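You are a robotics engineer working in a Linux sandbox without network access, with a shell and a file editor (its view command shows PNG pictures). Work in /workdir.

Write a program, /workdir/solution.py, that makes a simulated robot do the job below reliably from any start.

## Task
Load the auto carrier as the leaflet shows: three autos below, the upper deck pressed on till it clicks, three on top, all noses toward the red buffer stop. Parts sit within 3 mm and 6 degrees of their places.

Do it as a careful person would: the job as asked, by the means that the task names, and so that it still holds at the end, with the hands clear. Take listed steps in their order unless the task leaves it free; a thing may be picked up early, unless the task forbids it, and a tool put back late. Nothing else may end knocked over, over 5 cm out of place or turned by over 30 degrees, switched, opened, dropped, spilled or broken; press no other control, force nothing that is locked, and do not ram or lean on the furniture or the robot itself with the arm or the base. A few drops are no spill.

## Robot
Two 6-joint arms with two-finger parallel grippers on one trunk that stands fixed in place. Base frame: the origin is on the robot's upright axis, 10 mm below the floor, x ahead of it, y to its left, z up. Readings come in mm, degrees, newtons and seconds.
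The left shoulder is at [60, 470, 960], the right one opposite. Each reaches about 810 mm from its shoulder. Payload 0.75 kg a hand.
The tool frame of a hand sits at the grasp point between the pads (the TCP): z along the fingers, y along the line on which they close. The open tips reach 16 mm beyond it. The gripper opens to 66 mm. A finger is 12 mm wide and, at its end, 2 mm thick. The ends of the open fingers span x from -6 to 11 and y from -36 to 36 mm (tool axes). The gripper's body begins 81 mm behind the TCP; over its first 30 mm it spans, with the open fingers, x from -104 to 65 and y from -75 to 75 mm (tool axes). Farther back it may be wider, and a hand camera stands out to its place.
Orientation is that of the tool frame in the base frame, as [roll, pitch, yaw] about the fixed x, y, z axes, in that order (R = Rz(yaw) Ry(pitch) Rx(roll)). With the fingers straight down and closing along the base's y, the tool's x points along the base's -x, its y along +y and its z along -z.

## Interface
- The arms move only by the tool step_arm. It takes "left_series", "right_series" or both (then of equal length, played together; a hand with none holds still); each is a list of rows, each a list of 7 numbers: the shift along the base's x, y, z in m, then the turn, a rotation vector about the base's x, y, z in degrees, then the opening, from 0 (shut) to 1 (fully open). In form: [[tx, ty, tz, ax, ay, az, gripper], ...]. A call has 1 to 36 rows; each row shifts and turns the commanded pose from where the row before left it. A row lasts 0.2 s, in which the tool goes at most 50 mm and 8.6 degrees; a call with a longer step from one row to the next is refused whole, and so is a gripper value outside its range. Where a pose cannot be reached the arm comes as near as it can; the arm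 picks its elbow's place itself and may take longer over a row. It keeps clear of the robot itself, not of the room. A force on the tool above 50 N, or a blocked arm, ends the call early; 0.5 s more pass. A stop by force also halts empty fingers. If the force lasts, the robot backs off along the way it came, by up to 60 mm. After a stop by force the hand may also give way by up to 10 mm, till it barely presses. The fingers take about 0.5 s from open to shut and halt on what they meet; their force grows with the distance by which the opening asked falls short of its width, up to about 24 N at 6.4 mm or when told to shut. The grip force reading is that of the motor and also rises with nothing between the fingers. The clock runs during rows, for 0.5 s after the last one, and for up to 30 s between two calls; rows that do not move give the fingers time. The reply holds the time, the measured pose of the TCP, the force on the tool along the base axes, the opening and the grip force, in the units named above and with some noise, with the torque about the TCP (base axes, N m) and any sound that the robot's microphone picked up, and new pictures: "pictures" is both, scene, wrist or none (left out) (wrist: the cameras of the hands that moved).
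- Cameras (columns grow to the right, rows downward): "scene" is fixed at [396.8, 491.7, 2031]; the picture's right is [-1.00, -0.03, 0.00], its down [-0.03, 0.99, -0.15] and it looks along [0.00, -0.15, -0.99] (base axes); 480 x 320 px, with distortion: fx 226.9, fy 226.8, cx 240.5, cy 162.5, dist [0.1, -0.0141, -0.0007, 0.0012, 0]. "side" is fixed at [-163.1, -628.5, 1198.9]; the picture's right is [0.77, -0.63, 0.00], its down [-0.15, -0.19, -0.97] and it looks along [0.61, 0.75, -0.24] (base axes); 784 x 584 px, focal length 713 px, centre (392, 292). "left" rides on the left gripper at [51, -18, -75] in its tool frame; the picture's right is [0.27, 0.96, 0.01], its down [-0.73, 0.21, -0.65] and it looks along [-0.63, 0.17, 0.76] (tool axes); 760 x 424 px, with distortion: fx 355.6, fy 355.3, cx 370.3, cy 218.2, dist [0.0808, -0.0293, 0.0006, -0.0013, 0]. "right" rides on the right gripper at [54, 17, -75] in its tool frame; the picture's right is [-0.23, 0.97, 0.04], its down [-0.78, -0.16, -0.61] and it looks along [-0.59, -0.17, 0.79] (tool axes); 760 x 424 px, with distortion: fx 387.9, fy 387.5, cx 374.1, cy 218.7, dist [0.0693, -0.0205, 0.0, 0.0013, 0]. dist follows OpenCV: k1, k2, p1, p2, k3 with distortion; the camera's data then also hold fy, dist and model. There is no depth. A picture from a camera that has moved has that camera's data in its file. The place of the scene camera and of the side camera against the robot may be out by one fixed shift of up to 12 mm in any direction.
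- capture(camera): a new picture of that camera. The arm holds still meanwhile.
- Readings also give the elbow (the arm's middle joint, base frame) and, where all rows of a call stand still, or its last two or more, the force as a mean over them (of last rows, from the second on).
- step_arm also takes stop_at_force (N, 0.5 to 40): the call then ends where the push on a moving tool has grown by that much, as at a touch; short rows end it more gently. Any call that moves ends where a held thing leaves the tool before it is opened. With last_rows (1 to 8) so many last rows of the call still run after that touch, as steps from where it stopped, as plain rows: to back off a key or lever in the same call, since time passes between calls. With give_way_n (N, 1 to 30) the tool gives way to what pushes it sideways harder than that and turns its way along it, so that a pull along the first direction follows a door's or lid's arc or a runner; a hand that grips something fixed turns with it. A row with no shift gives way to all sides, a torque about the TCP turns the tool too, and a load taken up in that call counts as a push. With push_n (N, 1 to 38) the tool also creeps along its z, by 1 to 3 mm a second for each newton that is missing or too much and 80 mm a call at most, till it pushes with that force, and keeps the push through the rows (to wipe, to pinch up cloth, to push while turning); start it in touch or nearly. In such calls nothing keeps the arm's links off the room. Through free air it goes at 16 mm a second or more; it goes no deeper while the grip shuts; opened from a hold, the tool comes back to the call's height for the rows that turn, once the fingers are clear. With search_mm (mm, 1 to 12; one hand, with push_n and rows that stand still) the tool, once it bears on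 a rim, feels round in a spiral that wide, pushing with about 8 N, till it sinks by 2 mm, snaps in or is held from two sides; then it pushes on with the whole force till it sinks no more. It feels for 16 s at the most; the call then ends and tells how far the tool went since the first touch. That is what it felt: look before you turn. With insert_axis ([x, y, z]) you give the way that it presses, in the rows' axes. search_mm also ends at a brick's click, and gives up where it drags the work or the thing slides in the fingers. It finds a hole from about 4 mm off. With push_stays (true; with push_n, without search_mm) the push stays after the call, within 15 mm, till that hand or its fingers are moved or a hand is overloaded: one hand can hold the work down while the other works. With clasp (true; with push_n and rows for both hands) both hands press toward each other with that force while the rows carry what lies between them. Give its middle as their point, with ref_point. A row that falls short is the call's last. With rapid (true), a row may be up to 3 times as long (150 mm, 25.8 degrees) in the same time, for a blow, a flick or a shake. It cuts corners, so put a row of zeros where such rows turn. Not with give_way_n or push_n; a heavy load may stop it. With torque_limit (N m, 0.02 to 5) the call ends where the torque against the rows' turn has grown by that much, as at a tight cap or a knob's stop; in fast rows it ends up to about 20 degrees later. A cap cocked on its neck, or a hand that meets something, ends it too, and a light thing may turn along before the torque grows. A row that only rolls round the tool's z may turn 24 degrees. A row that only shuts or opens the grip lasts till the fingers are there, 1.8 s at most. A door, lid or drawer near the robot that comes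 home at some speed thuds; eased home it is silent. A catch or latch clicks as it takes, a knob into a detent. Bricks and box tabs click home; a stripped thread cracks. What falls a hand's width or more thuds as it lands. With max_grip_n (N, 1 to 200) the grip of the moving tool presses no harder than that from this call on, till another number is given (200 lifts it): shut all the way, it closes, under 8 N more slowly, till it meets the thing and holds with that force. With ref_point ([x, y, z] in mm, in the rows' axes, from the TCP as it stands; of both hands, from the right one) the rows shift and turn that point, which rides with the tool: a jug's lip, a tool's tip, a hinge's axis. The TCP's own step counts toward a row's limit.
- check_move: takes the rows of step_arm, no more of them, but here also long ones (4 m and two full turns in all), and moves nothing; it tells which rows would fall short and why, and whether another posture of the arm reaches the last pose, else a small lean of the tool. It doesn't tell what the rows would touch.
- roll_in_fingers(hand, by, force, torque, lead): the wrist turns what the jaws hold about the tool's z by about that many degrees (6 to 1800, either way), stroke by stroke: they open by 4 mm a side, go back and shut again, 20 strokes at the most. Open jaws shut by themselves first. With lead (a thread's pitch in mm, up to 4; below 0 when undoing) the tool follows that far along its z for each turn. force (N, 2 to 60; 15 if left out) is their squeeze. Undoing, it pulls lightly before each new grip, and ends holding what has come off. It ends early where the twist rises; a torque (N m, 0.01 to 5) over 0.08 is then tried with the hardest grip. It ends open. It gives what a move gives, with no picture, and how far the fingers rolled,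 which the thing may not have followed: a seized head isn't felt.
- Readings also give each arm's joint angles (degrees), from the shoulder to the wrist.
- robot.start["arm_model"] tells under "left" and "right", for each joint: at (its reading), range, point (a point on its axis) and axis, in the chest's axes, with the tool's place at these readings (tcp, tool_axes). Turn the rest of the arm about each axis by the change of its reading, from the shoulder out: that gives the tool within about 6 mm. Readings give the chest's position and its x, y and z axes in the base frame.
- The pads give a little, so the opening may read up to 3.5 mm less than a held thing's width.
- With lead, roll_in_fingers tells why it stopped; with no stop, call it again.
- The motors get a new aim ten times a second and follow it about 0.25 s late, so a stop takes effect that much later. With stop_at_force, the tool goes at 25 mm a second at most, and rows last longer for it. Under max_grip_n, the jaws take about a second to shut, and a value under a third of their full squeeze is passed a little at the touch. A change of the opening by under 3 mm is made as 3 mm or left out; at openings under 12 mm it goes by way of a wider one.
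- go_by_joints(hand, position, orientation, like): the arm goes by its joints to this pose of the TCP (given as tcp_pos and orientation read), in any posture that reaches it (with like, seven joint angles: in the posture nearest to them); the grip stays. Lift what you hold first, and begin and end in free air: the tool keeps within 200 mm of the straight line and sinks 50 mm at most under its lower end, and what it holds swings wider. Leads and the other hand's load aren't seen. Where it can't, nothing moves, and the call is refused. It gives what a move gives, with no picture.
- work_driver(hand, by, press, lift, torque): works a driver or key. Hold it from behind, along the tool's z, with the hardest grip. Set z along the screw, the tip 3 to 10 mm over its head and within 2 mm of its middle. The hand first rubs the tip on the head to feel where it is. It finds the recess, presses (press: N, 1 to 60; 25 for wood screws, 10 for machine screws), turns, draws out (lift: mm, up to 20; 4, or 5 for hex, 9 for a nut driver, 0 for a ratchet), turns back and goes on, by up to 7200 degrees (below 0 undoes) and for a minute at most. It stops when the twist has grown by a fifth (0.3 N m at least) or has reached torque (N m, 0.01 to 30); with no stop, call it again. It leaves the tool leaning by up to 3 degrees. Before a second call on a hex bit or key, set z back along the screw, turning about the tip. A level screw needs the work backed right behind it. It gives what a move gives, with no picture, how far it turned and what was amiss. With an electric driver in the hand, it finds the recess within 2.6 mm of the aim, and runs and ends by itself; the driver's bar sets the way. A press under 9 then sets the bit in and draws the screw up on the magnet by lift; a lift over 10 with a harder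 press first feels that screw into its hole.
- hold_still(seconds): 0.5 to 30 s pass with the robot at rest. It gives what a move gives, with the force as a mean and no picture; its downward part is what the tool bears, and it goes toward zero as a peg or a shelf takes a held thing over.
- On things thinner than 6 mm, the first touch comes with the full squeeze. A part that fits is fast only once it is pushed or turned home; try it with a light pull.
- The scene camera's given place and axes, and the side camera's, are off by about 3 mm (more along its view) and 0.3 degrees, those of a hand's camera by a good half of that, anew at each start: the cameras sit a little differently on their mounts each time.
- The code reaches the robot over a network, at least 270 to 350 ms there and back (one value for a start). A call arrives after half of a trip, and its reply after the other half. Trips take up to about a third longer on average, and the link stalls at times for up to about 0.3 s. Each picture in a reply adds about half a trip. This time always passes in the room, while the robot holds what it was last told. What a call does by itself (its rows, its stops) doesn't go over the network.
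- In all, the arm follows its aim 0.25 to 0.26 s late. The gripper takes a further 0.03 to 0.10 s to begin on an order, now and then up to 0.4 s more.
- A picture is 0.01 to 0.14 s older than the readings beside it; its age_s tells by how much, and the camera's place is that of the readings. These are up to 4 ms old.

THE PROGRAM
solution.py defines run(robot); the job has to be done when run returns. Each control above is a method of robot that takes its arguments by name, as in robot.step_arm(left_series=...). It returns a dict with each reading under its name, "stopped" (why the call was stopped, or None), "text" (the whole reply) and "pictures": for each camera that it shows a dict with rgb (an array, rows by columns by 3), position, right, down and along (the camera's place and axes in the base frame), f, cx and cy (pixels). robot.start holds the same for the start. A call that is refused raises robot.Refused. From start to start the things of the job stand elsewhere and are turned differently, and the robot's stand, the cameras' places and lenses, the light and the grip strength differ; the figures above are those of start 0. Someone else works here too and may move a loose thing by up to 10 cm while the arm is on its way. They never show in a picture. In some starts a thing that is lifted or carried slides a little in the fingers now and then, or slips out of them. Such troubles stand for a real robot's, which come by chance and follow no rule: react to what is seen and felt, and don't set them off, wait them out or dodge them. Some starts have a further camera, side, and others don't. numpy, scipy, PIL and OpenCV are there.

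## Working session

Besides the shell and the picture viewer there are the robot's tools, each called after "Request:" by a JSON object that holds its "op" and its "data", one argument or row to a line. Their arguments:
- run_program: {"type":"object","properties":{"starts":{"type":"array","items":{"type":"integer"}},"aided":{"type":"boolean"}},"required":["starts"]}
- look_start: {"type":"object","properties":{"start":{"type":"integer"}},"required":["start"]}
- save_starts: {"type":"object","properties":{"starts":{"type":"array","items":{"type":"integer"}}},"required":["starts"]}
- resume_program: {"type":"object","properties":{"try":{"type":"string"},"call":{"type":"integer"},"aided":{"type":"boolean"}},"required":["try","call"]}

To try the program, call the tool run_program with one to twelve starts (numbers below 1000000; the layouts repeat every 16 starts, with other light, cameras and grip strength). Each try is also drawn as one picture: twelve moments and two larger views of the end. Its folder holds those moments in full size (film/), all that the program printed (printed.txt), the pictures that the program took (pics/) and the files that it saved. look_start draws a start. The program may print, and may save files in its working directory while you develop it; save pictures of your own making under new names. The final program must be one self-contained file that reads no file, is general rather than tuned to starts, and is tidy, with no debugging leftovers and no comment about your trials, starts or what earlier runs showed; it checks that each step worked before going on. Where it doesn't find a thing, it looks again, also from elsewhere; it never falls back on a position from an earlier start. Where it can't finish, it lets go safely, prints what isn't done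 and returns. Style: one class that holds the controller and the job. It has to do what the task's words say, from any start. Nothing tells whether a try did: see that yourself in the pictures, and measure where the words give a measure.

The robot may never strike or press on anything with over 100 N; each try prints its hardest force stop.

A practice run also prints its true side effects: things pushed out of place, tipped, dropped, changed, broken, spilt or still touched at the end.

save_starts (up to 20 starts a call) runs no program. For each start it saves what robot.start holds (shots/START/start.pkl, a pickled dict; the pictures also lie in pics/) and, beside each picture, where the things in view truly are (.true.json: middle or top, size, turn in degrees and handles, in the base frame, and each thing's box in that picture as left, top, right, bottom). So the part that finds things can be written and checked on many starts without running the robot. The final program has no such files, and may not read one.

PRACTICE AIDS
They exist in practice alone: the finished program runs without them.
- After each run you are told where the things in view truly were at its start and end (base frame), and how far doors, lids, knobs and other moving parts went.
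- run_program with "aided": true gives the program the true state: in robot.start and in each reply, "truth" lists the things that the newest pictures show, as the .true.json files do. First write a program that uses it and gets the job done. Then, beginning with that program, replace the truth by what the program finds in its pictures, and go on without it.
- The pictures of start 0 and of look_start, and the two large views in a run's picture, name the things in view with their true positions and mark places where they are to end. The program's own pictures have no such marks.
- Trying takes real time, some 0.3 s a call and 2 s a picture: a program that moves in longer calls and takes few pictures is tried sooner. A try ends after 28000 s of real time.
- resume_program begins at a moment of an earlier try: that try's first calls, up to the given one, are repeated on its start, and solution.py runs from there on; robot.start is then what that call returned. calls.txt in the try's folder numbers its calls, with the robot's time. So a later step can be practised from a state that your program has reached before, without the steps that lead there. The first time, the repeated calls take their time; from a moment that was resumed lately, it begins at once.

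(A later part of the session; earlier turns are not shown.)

Request:
{"op": "run_program", "data": {
  "starts": [33,35,37,38,39,40,41,43],
  "aided": true
}}

```text
start 33: the program ran to its end; ended at 761 s after 329 calls; force stops 0; side effects: none; picture: runs/018_start33/film.png
truly, at the start (base frame, mm): auto carrier middle [538.0, 337.0, 824.0], turned -103.0 degrees; red model coupe middle [411.0, -3.0, 819.0], turned -16.0 degrees; orange model wagon middle [432.0, 76.0, 819.0], turned 78.0 degrees; yellow model pickup middle [384.0, 60.0, 819.0], turned 95.0 degrees; blue model van middle [379.0, -56.0, 819.0], turned 66.0 degrees; white model coupe middle [411.0, -155.0, 819.0], turned -172.0 degrees; teal model wagon middle [453.0, -122.0, 819.0], turned -15.0 degrees; upper deck middle [500.0, 0.0, 823.0], turned 93.0 degrees; board of autos middle [439.0, -27.0, 808.0], turned -85.0 degrees; sliding door of the long model boxcar middle [655.0, 284.0, 838.0], slid to 0.0 (shut 0.0, open 25.0); model auto transporter middle [608.0, -166.0, 898.0], turned -104.0 degrees; long model boxcar middle [671.0, 282.0, 834.0], turned -97.0 degrees; plain end truck of the long model boxcar middle [664.0, 219.0, 815.0], turned to 0.0 degrees (shut -15.0, open 15.0); roofwalk model boxcar middle [706.0, 263.0, 834.0], turned -97.0 degrees; brake end truck of the long model boxcar middle [678.0, 346.0, 815.0], turned to -0.0 degrees (shut -15.0, open 15.0); painting stand middle [608.0, -166.0, 862.0], turned -104.0 degrees
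truly, at the end (base frame, mm): auto carrier middle [547.0, 334.0, 824.0], turned -102.0 degrees; red model coupe middle [561.0, 400.0, 846.0], turned -101.0 degrees; orange model wagon middle [547.0, 334.0, 846.0], turned -102.0 degrees; yellow model pickup middle [533.0, 268.0, 846.0], turned -102.0 degrees; blue model van middle [561.0, 400.0, 867.0], turned -102.0 degrees; white model coupe middle [547.0, 334.0, 867.0], turned -102.0 degrees; teal model wagon middle [532.0, 268.0, 867.0], turned -102.0 degrees; upper deck middle [547.0, 334.0, 851.0], turned -102.0 degrees; model auto transporter middle [608.0, -166.0, 898.0], turned -104.0 degrees; kit box lid middle [574.0, -489.0, 853.0], turned -77.0 degrees; kit box middle [574.0, -489.0, 834.0], turned -77.0 degrees; board of autos middle [444.0, -29.0, 808.0], turned -86.0 degrees; painting stand middle [608.0, -166.0, 862.0], turned -104.0 degrees
truly, parts that move: sliding door of the long model boxcar slides from 0 (shut) to 25 (open) mm: 0 at the start, 0 to 0 on the way, 0 at the end; plain end truck of the long model boxcar turns from -15 (shut) to 15 (open) degrees: 0 at the start, 0 to 0 on the way, 0 at the end; brake end truck of the long model boxcar turns from -15 (shut) to 15 (open) degrees: -0 at the start, -0 to -0 on the way, -0 at the end; tweezer leg turns from 0 (shut) to 3 (open) degrees: -0 at the start, -0 to -0 on the way, -0 at the end; outer plain end wheelset of the long model boxcar turns from 0 (shut) to 360 (open) degrees: 0 at the start, 0 to 0 on the way, 0 at the end; inner brake end wheelset of the long model boxcar turns from 0 (shut) to 360 (open) degrees: 0 at the start, 0 to 0 on the way, 0 at the end; outer brake end wheelset of the long model boxcar turns from 0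 (shut) to 360 (open) degrees: 0 at the start, 0 to 0 on the way, 0 at the end; outer plain end wheelset of the heavily chipped mo turns from 0 (shut) to 360 (open) degrees: 0 at the start, 0 to 0 on the way, 0 at the end
The carrier is loaded.
calls 329 pics 99 real 859 cpu 128

start 35: the program ran to its end; ended at 951 s after 430 calls; force stops 0; side effects: none; picture: runs/018_start35/film.png
truly, at the start (base frame, mm): auto carrier middle [518.0, 285.0, 813.0], turned -75.0 degrees; red model coupe middle [480.0, 1.0, 807.0], turned -75.0 degrees; teal model wagon middle [489.0, -140.0, 807.0], turned -83.0 degrees; yellow model pickup middle [566.0, -90.0, 807.0], turned 6.0 degrees; blue model van middle [484.0, -66.0, 807.0], turned -32.0 degrees; white model coupe middle [544.0, -194.0, 807.0], turned -177.0 degrees; orange model wagon middle [529.0, -30.0, 807.0], turned 98.0 degrees; upper deck middle [625.0, -61.0, 812.0], turned 99.0 degrees; board of autos middle [558.0, -93.0, 796.0], turned -86.0 degrees; sliding door of the long model boxcar middle [656.0, 280.0, 826.0], slid to -0.0 (shut 0.0, open 25.0); long model boxcar middle [672.0, 284.0, 823.0], turned -75.0 degrees; plain end truck of the long model boxcar middle [689.0, 220.0, 803.0], turned to 0.0 degrees (shut -15.0, open 15.0)
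truly, at the end (base frame, mm): auto carrier middle [522.0, 285.0, 813.0], turned -75.0 degrees; red model coupe middle [503.0, 355.0, 836.0], turned -74.0 degrees; teal model wagon middle [522.0, 285.0, 836.0], turned -73.0 degrees; yellow model pickup middle [541.0, 216.0, 836.0], turned -74.0 degrees; blue model van middle [503.0, 355.0, 859.0], turned -75.0 degrees; white model coupe middle [522.0, 285.0, 859.0], turned -76.0 degrees; orange model wagon middle [540.0, 216.0, 859.0], turned -74.0 degrees; upper deck middle [522.0, 285.0, 841.0], turned 105.0 degrees; board of autos middle [558.0, -93.0, 796.0], turned -86.0 degrees
truly, parts that move: sliding door of the long model boxcar slides from 0 (shut) to 25 (open) mm: -0 at the start, -0 to -0 on the way, -0 at the end; plain end truck of the long model boxcar turns from -15 (shut) to 15 (open) degrees: 0 at the start, 0 to 0 on the way, 0 at the end; brake end truck of the long model boxcar turns from -15 (shut) to 15 (open) degrees: 0 at the start, 0 to 0 on the way, 0 at the end; tweezer leg turns from 0 (shut) to 3 (open) degrees: -0 at the start, -0 to -0 on the way, -0 at the end; outer brake end wheelset of the long model boxcar turns from 0 (shut) to 360 (open) degrees: 0 at the start, 0 to 0 on the way, 0 at the end; inner brake end wheelset of the long model boxcar turns from 0 (shut) to 360 (open) degrees: 0.1 at the start, 0.1 to 0.1 on the way, 0.1 at the end; outer plain end wheelset of the heavily chipped mo turns from 0 (shut) to 360 (open) degrees: 0 at the start, 0 to 0 on the way, 0 at the end; inner plain end wheelset of the long model boxcar turns from 0 (shut) to 360 (open) degrees: 0 at the start, 0 to 0 on the way, 0 at the end
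The carrier is loaded.
calls 430 pics 113 real 1045 cpu 112

start 37: the program ran to its end; ended at 738 s after 323 calls; force stops 0; side effects: none; picture: runs/018_start37/film.png
truly, at the start (base frame, mm): auto carrier middle [474.0, 223.0, 825.0], turned 145.0 degrees; red model coupe middle [483.0, -235.0, 819.0], turned 53.0 degrees; teal model wagon middle [512.0, -25.0, 819.0], turned -22.0 degrees; yellow model pickup middle [442.0, -6.0, 819.0], turned 152.0 degrees; blue model van middle [515.0, -109.0, 819.0], turned 38.0 degrees; white model coupe middle [541.0, -164.0, 819.0], turned 4.0 degrees; orange model wagon middle [470.0, -165.0, 819.0], turned -138.0 degrees; upper deck middle [587.0, -83.0, 824.0], turned 99.0 degrees; board of autos middle [529.0, -93.0, 807.0], turned -81.0 degrees; sliding door of the long model boxcar middle [640.0, 281.0, 837.0], slid to 0.0 (shut 0.0, open 25.0); long model boxcar middle [656.0, 284.0, 833.0], turned -78.0 degrees; plain end truck of the long model boxcar middle [669.0, 221.0, 814.0], turned to 0.0 degrees (shut -15.0, open 15.0); brake end truck of the long model boxcar middle [642.0, 347.0, 814.0], turned to 0.0 degrees (shut -15.0, open 15.0); roofwalk model boxcar middle [695.0, 277.0, 833.0], turned -78.0 degrees; heavily chipped model boxcar middle [732.0, 285.0, 833.0], turned -78.0 degrees; paint-stained mixing cup middle [713.0, 385.0, 824.0], turned -79.0 degrees
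truly, at the end (base frame, mm): auto carrier middle [475.0, 221.0, 825.0], turned 144.0 degrees; red model coupe middle [532.0, 180.0, 848.0], turned 144.0 degrees; teal model wagon middle [475.0, 221.0, 848.0], turned 144.0 degrees; yellow model pickup middle [416.0, 262.0, 847.0], turned 145.0 degrees; blue model van middle [533.0, 180.0, 870.0], turned 145.0 degrees; white model coupe middle [474.0, 221.0, 870.0], turned 145.0 degrees; orange model wagon middle [417.0, 263.0, 870.0], turned 145.0 degrees; upper deck middle [474.0, 221.0, 853.0], turned 144.0 degrees; board of autos middle [529.0, -93.0, 807.0], turned -81.0 degrees; sliding door of the long model boxcar middle [640.0, 280.0, 837.0], slid to 0.0 (shut 0.0, open 25.0)
truly, parts that move: sliding door of the long model boxcar slides from 0 (shut) to 25 (open) mm: 0 at the start, 0 to 0 on the way, 0 at the end; plain end truck of the long model boxcar turns from -15 (shut) to 15 (open) degrees: 0 at the start, 0 to 0 on the way, -0 at the end; brake end truck of the long model boxcar turns from -15 (shut) to 15 (open) degrees: 0 at the start, 0 to 0 on the way, 0 at the end; tweezer leg turns from 0 (shut) to 3 (open) degrees: -0 at the start, -0 to -0 on the way, -0 at the end; inner brake end wheelset of the long model boxcar turns from 0 (shut) to 360 (open) degrees: 0 at the start, 0 to 0 on the way, 0 at the end; outer brake end wheelset of the long model boxcar turns from 0 (shut) to 360 (open) degrees: 0 at the start, 0 to 0 on the way, 0 at the end; outer plain end wheelset of the long model boxcar turns from 0 (shut) to 360 (open) degrees: 0 at the start, 0 to 0 on the way, 0 at the end; inner plain end wheelset of the long model boxcar turns from 0 (shut) to 360 (open) degrees: 0 at the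 start, 0 to 0 on the way, 0 at the end
The carrier is loaded.
calls 323 pics 83 real 805 cpu 75

start 38: the program ran to its end; ended at 559 s after 258 calls; force stops 0; side effects: none; picture: runs/018_start38/film.png
truly, at the start (base frame, mm): auto carrier middle [417.0, 370.0, 819.0], turned -152.0 degrees; red model coupe middle [495.0, -68.0, 813.0], turned 77.0 degrees; teal model wagon middle [415.0, -118.0, 811.0], turned -14.0 degrees; yellow model pickup middle [498.0, -133.0, 813.0], turned -163.0 degrees; blue model van middle [448.0, 44.0, 813.0], turned -150.0 degrees; white model coupe middle [512.0, 41.0, 813.0], turned 72.0 degrees; orange model wagon middle [437.0, -56.0, 813.0], turned -177.0 degrees; upper deck middle [567.0, -37.0, 817.0], turned 93.0 degrees; board of autos middle [504.0, -60.0, 802.0], turned -93.0 degrees; sliding door of the long model boxcar middle [591.0, 372.0, 832.0], slid to 0.0 (shut 0.0, open 25.0); long model boxcar middle [606.0, 375.0, 829.0], turned -77.0 degrees; model auto transporter middle [695.0, -176.0, 893.0], turned -106.0 degrees; plain end truck of the long model boxcar middle [621.0, 311.0, 809.0], turned to 0.0 degrees (shut -15.0, open 15.0); tweezer leg middle [690.0, 47.0, 804.0], turned to -0.0 degrees (shut 0.0, open 3.0); roofwalk model boxcar middle [646.0, 369.0, 828.0], turned -78.0 degrees; brake end truck of the long model boxcar middle [592.0, 439.0, 809.0], turned to 0.0 degrees (shut -15.0, open 15.0)
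truly, at the end (base frame, mm): auto carrier middle [417.0, 370.0, 819.0], turned -152.0 degrees; red model coupe middle [476.0, 402.0, 842.0], turned -152.0 degrees; teal model wagon middle [416.0, 369.0, 842.0], turned -152.0 degrees; yellow model pickup middle [357.0, 338.0, 841.0], turned -152.0 degrees; blue model van middle [476.0, 401.0, 864.0], turned -152.0 degrees; white model coupe middle [416.0, 369.0, 863.0], turned -151.0 degrees; orange model wagon middle [356.0, 338.0, 862.0], turned -152.0 degrees; upper deck middle [417.0, 370.0, 846.0], turned 28.0 degrees; board of autos middle [503.0, -60.0, 802.0], turned -93.0 degrees; sliding door of the long model boxcar middle [591.0, 372.0, 832.0], slid to 0.0 (shut 0.0, open 25.0); long model boxcar middle [606.0, 375.0, 829.0], turned -77.0 degrees
truly, parts that move: sliding door of the long model boxcar slides from 0 (shut) to 25 (open) mm: 0 at the start, 0 to 0 on the way, 0 at the end; plain end truck of the long model boxcar turns from -15 (shut) to 15 (open) degrees: 0 at the start, 0 to 0 on the way, 0 at the end; tweezer leg turns from 0 (shut) to 3 (open) degrees: -0 at the start, -0 to -0 on the way, -0 at the end; brake end truck of the long model boxcar turns from -15 (shut) to 15 (open) degrees: 0 at the start, 0 to 0 on the way, 0 at the end; inner plain end wheelset of the long model boxcar turns from 0 (shut) to 360 (open) degrees: 0 at the start, 0 to 0 on the way, 0 at the end; inner brake end wheelset of the long model boxcar turns from 0 (shut) to 360 (open) degrees: 0 at the start, 0 to 0 on the way, 0 at the end; outer brake end wheelset of the long model boxcar turns from 0 (shut) to 360 (open) degrees: 0 at the start, 0 to 0 on the way, 0 at the end
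The carrier is loaded.
calls 258 pics 69 real 612 cpu 63

start 39: the program ran to its end; ended at 865 s after 359 calls; force stops 0; side effects: none; picture: runs/018_start39/film.png
truly, at the start (base frame, mm): auto carrier middle [447.0, 225.0, 815.0], turned 107.0 degrees; red model coupe middle [465.0, -250.0, 809.0], turned -124.0 degrees; orange model wagon middle [405.0, -58.0, 809.0], turned -69.0 degrees; yellow model pickup middle [464.0, -49.0, 809.0], turned 91.0 degrees; blue model van middle [473.0, -153.0, 809.0], turned -89.0 degrees; white model coupe middle [400.0, -228.0, 809.0], turned 130.0 degrees; teal model wagon middle [420.0, -135.0, 809.0], turned -82.0 degrees; upper deck middle [543.0, -175.0, 814.0], turned 104.0 degrees; board of autos middle [474.0, -145.0, 798.0], turned -87.0 degrees; sliding door of the long model boxcar middle [608.0, 191.0, 827.0], slid to 0.0 (shut 0.0, open 25.0); long model boxcar middle [624.0, 193.0, 823.0], turned -82.0 degrees; brake end truck of the long model boxcar middle [615.0, 256.0, 804.0], turned to -0.0 degrees (shut -15.0, open 15.0); plain end truck of the long model boxcar middle [633.0, 130.0, 804.0], turned to 0.0 degrees (shut -15.0, open 15.0); model auto transporter middle [686.0, -279.0, 896.0], turned -123.0 degrees; tweezer leg middle [671.0, -123.0, 800.0], turned to -0.0 degrees (shut 0.0, open 3.0); roofwalk model boxcar middle [663.0, 183.0, 824.0], turned -82.0 degrees
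truly, at the end (base frame, mm): auto carrier middle [449.0, 225.0, 815.0], turned 107.0 degrees; red model coupe middle [471.0, 156.0, 838.0], turned 107.0 degrees; orange model wagon middle [449.0, 225.0, 838.0], turned 106.0 degrees; yellow model pickup middle [429.0, 295.0, 838.0], turned 107.0 degrees; blue model van middle [470.0, 156.0, 861.0], turned 107.0 degrees; white model coupe middle [449.0, 226.0, 861.0], turned 106.0 degrees; teal model wagon middle [428.0, 295.0, 861.0], turned 107.0 degrees; upper deck middle [449.0, 225.0, 843.0], turned -73.0 degrees; board of autos middle [474.0, -145.0, 798.0], turned -87.0 degrees; auto carrier leaflet middle [382.0, 613.0, 917.0], turned -76.0 degrees; model auto transporter middle [686.0, -279.0, 896.0], turned -123.0 degrees; sliding door of the long model boxcar middle [608.0, 191.0, 827.0], slid to 0.0 (shut 0.0, open 25.0)
truly, parts that move: sliding door of the long model boxcar slides from 0 (shut) to 25 (open) mm: 0 at the start, 0 to 0 on the way, 0 at the end; brake end truck of the long model boxcar turns from -15 (shut) to 15 (open) degrees: -0 at the start, -0 to -0 on the way, -0 at the end; plain end truck of the long model boxcar turns from -15 (shut) to 15 (open) degrees: 0 at the start, 0 to 0 on the way, 0 at the end; tweezer leg turns from 0 (shut) to 3 (open) degrees: -0 at the start, -0 to -0 on the way, -0 at the end; inner brake end wheelset of the long model boxcar turns from 0 (shut) to 360 (open) degrees: 0 at the start, 0 to 0 on the way, 0 at the end; outer brake end wheelset of the long model boxcar turns from 0 (shut) to 360 (open) degrees: 0 at the start, 0 to 0 on the way, 0 at the end; inner plain end wheelset of the long model boxcar turns from 0 (shut) to 360 (open) degrees: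 0 at the start, 0 to 0 on the way, 0 at the end; outer plain end wheelset of the long model boxcar turns from 0 (shut) to 360 (open) degrees: 0 at the start, 0 to 0 on the way, 0 at the end
The carrier is loaded.
calls 359 pics 95 real 943 cpu 107

start 40: the program ran to its end; ended at 498 s after 204 calls; force stops 0; side effects: none; picture: runs/018_start40/film.png
truly, at the start (base frame, mm): auto carrier middle [393.0, 156.0, 827.0], turned 97.0 degrees; red model coupe middle [424.0, -280.0, 820.0], turned 97.0 degrees; orange model wagon middle [447.0, -172.0, 820.0], turned 125.0 degrees; yellow model pickup middle [468.0, -263.0, 820.0], turned 99.0 degrees; blue model van middle [356.0, -119.0, 820.0], turned 114.0 degrees; white model coupe middle [358.0, -202.0, 820.0], turned 121.0 degrees; teal model wagon middle [482.0, -77.0, 820.0], turned 161.0 degrees; upper deck middle [517.0, -227.0, 826.0], turned -81.0 degrees; board of autos middle [440.0, -189.0, 809.0], turned -76.0 degrees; sliding door of the long model boxcar middle [577.0, 170.0, 839.0], slid to -0.0 (shut 0.0, open 25.0); long model boxcar middle [593.0, 172.0, 835.0], turned -85.0 degrees; plain end truck of the long model boxcar middle [599.0, 106.0, 815.0], turned to 0.0 degrees (shut -15.0, open 15.0); brake end truck of the long model boxcar middle [587.0, 237.0, 815.0], turned to -0.0 degrees (shut -15.0, open 15.0); roofwalk model boxcar middle [631.0, 160.0, 836.0], turned -85.0 degrees; heavily chipped model boxcar middle [669.0, 164.0, 834.0], turned -85.0 degrees; model auto transporter middle [641.0, -309.0, 902.0], turned -90.0 degrees
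truly, at the end (base frame, mm): auto carrier middle [393.0, 156.0, 827.0], turned 97.0 degrees; red model coupe middle [401.0, 79.0, 852.0], turned 97.0 degrees; orange model wagon middle [392.0, 156.0, 852.0], turned 97.0 degrees; blue model van middle [356.0, -118.0, 821.0], turned 114.0 degrees; white model coupe middle [359.0, -201.0, 821.0], turned 121.0 degrees; teal model wagon middle [483.0, -77.0, 821.0], turned 160.0 degrees; upper deck middle [393.0, 156.0, 858.0], turned -83.0 degrees; board of autos middle [441.0, -189.0, 809.0], turned -76.0 degrees; model auto transporter middle [641.0, -309.0, 902.0], turned -90.0 degrees; auto carrier leaflet middle [353.0, 607.0, 936.0], turned -83.0 degrees; painting stand middle [641.0, -309.0, 864.0], turned -90.0 degrees; sliding door of the long model boxcar middle [577.0, 170.0, 839.0], slid to -0.0 (shut 0.0, open 25.0); long model boxcar middle [593.0, 172.0, 835.0], turned -85.0 degrees; mixing cup middle [507.0, 549.0, 822.0], turned -99.0 degrees
truly, parts that move: sliding door of the long model boxcar slides from 0 (shut) to 25 (open) mm: -0 at the start, -0 to -0 on the way, -0 at the end; plain end truck of the long model boxcar turns from -15 (shut) to 15 (open) degrees: 0 at the start, 0 to 0 on the way, 0 at the end; brake end truck of the long model boxcar turns from -15 (shut) to 15 (open) degrees: -0 at the start, -0 to -0 on the way, -0 at the end; tweezer leg turns from 0 (shut) to 3 (open) degrees: -0 at the start, -0 to -0 on the way, -0 at the end; outer brake end wheelset of the heavily chipped mo turns from 0 (shut) to 360 (open) degrees: 0 at the start, 0 to 0 on the way, 0 at the end; inner brake end wheelset of the long model boxcar turns from 0 (shut) to 360 (open) degrees: 0 at the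 start, 0 to 0 on the way, 0 at the end; outer brake end wheelset of the long model boxcar turns from 0 (shut) to 360 (open) degrees: 0 at the start, 0 to 0 on the way, 0 at the end; inner plain end wheelset of the long model boxcar turns from 0 (shut) to 360 (open) degrees: 0 at the start, 0 to 0 on the way, 0 at the end
Stopped, as the blue van could not be put in its place. Not done: the autos on top.
calls 204 pics 53 real 562 cpu 83

start 41: the program ran to its end; ended at 670 s after 308 calls; force stops 0; side effects: none; picture: runs/018_start41/film.png
truly, at the start (base frame, mm): auto carrier middle [467.0, 260.0, 811.0], turned 106.0 degrees; red model coupe middle [521.0, -202.0, 806.0], turned -40.0 degrees; teal model wagon middle [440.0, -65.0, 805.0], turned 11.0 degrees; yellow model pickup middle [516.0, -137.0, 806.0], turned -29.0 degrees; blue model van middle [458.0, -190.0, 804.0], turned 8.0 degrees; white model coupe middle [430.0, 13.0, 806.0], turned 107.0 degrees; orange model wagon middle [484.0, -1.0, 806.0], turned -61.0 degrees; upper deck middle [571.0, -90.0, 810.0], turned 105.0 degrees; board of autos middle [517.0, -99.0, 795.0], turned -80.0 degrees; model auto transporter middle [722.0, -175.0, 893.0], turned -87.0 degrees; tweezer leg middle [677.0, -8.0, 796.0], turned to -0.0 degrees (shut 0.0, open 3.0); sliding door of the long model boxcar middle [620.0, 303.0, 824.0], slid to 0.0 (shut 0.0, open 25.0); painting stand middle [722.0, -175.0, 854.0], turned -87.0 degrees; steel tweezers middle [682.0, -3.0, 793.0], turned -139.0 degrees; long model boxcar middle [635.0, 306.0, 821.0], turned -79.0 degrees; plain end truck of the long model boxcar middle [648.0, 243.0, 801.0], turned to 0.0 degrees (shut -15.0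, open 15.0)
truly, at the end (base frame, mm): auto carrier middle [468.0, 260.0, 811.0], turned 106.0 degrees; red model coupe middle [488.0, 193.0, 834.0], turned 106.0 degrees; teal model wagon middle [468.0, 260.0, 834.0], turned 107.0 degrees; yellow model pickup middle [448.0, 328.0, 834.0], turned 106.0 degrees; blue model van middle [487.0, 193.0, 856.0], turned 106.0 degrees; white model coupe middle [467.0, 260.0, 856.0], turned 106.0 degrees; orange model wagon middle [448.0, 328.0, 856.0], turned 106.0 degrees; upper deck middle [468.0, 260.0, 839.0], turned -74.0 degrees; board of autos middle [517.0, -99.0, 795.0], turned -80.0 degrees; auto carrier leaflet middle [383.0, 660.0, 924.0], turned -80.0 degrees; sliding door of the long model boxcar middle [620.0, 303.0, 824.0], slid to 0.0 (shut 0.0, open 25.0)
truly, parts that move: tweezer leg turns from 0 (shut) to 3 (open) degrees: -0 at the start, -0 to -0 on the way, -0 at the end; sliding door of the long model boxcar slides from 0 (shut) to 25 (open) mm: 0 at the start, 0 to 0 on the way, 0 at the end; plain end truck of the long model boxcar turns from -15 (shut) to 15 (open) degrees: 0 at the start, 0 to 0 on the way, 0 at the end; brake end truck of the long model boxcar turns from -15 (shut) to 15 (open) degrees: 0 at the start, 0 to 0 on the way, 0 at the end; outer plain end wheelset of the long model boxcar turns from 0 (shut) to 360 (open) degrees: 0 at the start, 0 to 0 on the way, 0 at the end; inner brake end wheelset of the long model boxcar turns from 0 (shut) to 360 (open) degrees: 0 at the start, 0 to 0 on the way, 0 at the end; outer brake end wheelset of the long model boxcar turns from 0 (shut) to 360 (open) degrees: 0 at the start, 0 to 0 on the way, 0 at the end; inner plain end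 wheelset of the long model boxcar turns from 0 (shut) to 360 (open) degrees: 0 at the start, 0 to 0 on the way, 0 at the end
The carrier is loaded.
calls 308 pics 80 real 746 cpu 82

start 43: the program ran to its end; ended at 627 s after 295 calls; force stops 0; side effects: none; picture: runs/018_start43/film.png
truly, at the start (base frame, mm): auto carrier middle [450.0, 283.0, 817.0], turned -105.0 degrees; red model coupe middle [346.0, -94.0, 810.0], turned -142.0 degrees; teal model wagon middle [360.0, 48.0, 810.0], turned 18.0 degrees; yellow model pickup middle [428.0, -184.0, 810.0], turned -137.0 degrees; blue model van middle [356.0, -162.0, 810.0], turned 82.0 degrees; white model coupe middle [414.0, -116.0, 810.0], turned -111.0 degrees; orange model wagon middle [362.0, -34.0, 810.0], turned 170.0 degrees; upper deck middle [501.0, -34.0, 815.0], turned 78.0 degrees; board of autos middle [420.0, -65.0, 798.0], turned -93.0 degrees; model auto transporter middle [619.0, -203.0, 891.0], turned -94.0 degrees; tweezer leg middle [624.0, -34.0, 800.0], turned to -0.0 degrees (shut 0.0, open 3.0); painting stand middle [619.0, -203.0, 854.0], turned -94.0 degrees; steel tweezers middle [631.0, -33.0, 797.0], turned -173.0 degrees; rod tube stopper middle [659.0, 36.0, 804.0], turned 5.0 degrees; sliding door of the long model boxcar middle [614.0, 261.0, 827.0], slid to -0.0 (shut 0.0, open 24.0); long model boxcar middle [630.0, 260.0, 824.0], turned -94.0 degrees
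truly, at the end (base frame, mm): auto carrier middle [450.0, 283.0, 817.0], turned -105.0 degrees; red model coupe middle [470.0, 358.0, 842.0], turned -105.0 degrees; teal model wagon middle [450.0, 283.0, 842.0], turned -104.0 degrees; yellow model pickup middle [430.0, 208.0, 842.0], turned -106.0 degrees; blue model van middle [471.0, 358.0, 866.0], turned -105.0 degrees; white model coupe middle [451.0, 282.0, 866.0], turned -105.0 degrees; orange model wagon middle [430.0, 208.0, 866.0], turned -105.0 degrees; upper deck middle [450.0, 283.0, 847.0], turned -105.0 degrees; model auto transporter middle [619.0, -203.0, 891.0], turned -94.0 degrees; board of autos middle [420.0, -66.0, 798.0], turned -93.0 degrees; painting stand middle [619.0, -203.0, 854.0], turned -94.0 degrees; sliding door of the long model boxcar middle [614.0, 261.0, 827.0], slid to -0.0 (shut 0.0, open 24.0); long model boxcar middle [630.0, 260.0, 824.0], turned -94.0 degrees; kit box lid middle [631.0, -518.0, 843.0], turned -55.0 degrees
truly, parts that move: tweezer leg turns from 0 (shut) to 3 (open) degrees: -0 at the start, -0 to -0 on the way, -0 at the end; sliding door of the long model boxcar slides from 0 (shut) to 24 (open) mm: -0 at the start, -0 to -0 on the way, -0 at the end; outer plain end wheelset of the roofwalk model box turns from 0 (shut) to 360 (open) degrees: 0 at the start, 0 to 0 on the way, 0 at the end; outer brake end wheelset of the heavily chipped mo turns from 0 (shut) to 360 (open) degrees: 0 at the start, 0 to 0 on the way, 0 at the end; plain end truck of the long model boxcar turns from -15 (shut) to 15 (open) degrees: 0 at the start, 0 to 0 on the way, 0 at the end; brake end truck of the long model boxcar turns from -15 (shut) to 15 (open) degrees: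 -0 at the start, -0 to -0 on the way, -0 at the end; outer brake end wheelset of the long model boxcar turns from 0 (shut) to 360 (open) degrees: 0 at the start, 0 to 0 on the way, 0 at the end; inner brake end wheelset of the long model boxcar turns from 0 (shut) to 360 (open) degrees: 0 at the start, 0 to 0 on the way, 0 at the end
The carrier is loaded.
calls 295 pics 77 real 693 cpu 77
```

```bash
cd /workdir; ls runs | tail -20; for r in runs/018_*; do echo == $r; grep SETBACK $r/notes.txt | cut -c1-220; done; wc -l dev/*.py
```

```text
016_start35
016_start36
016_start39
016_start42
017_start32
017_start33
017_start35
017_start37
017_start38
017_start39
017_start40
017_start42
018_start33
018_start35
018_start37
018_start38
018_start39
018_start40
018_start41
018_start43
== runs/018_start33
163 SETBACK the blue van is not where it was
173 SETBACK the blue van is not where it was
183 SETBACK the blue van is not where it was
== runs/018_start35
== runs/018_start37
231 SETBACK the left arm does not reach [521. 187. 912.]
== runs/018_start38
== runs/018_start39
35 SETBACK the red coupe has slipped out of the fingers
238 SETBACK the blue van is not where it was
246 SETBACK the blue van has slipped out of the fingers
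== runs/018_start40
203 SETBACK the left arm does not reach [ 343. -103.  831.]
203 SETBACK the left hand has no free way
203 SETBACK the left hand has no free way
203 SETBACK the left hand has no free way
203 SETBACK the left hand has no free way
203 SETBACK the left hand has no free way
203 SETBACK the left hand has no free way
203 SETBACK the left hand has no free way
203 SETBACK the left hand has no free way
203 SETBACK the left hand has no free way
203 SETBACK the left hand has no free way
203 SETBACK the left hand has no free way
203 SETBACK the left hand has no free way
203 SETBACK the left hand has no free way
== runs/018_start41
== runs/018_start43
  216 dev/arms.py
  108 dev/geom.py
  941 dev/job.py
  107 dev/leaflet.py
   89 dev/models.py
  275 dev/vision.py
 1736 total
```

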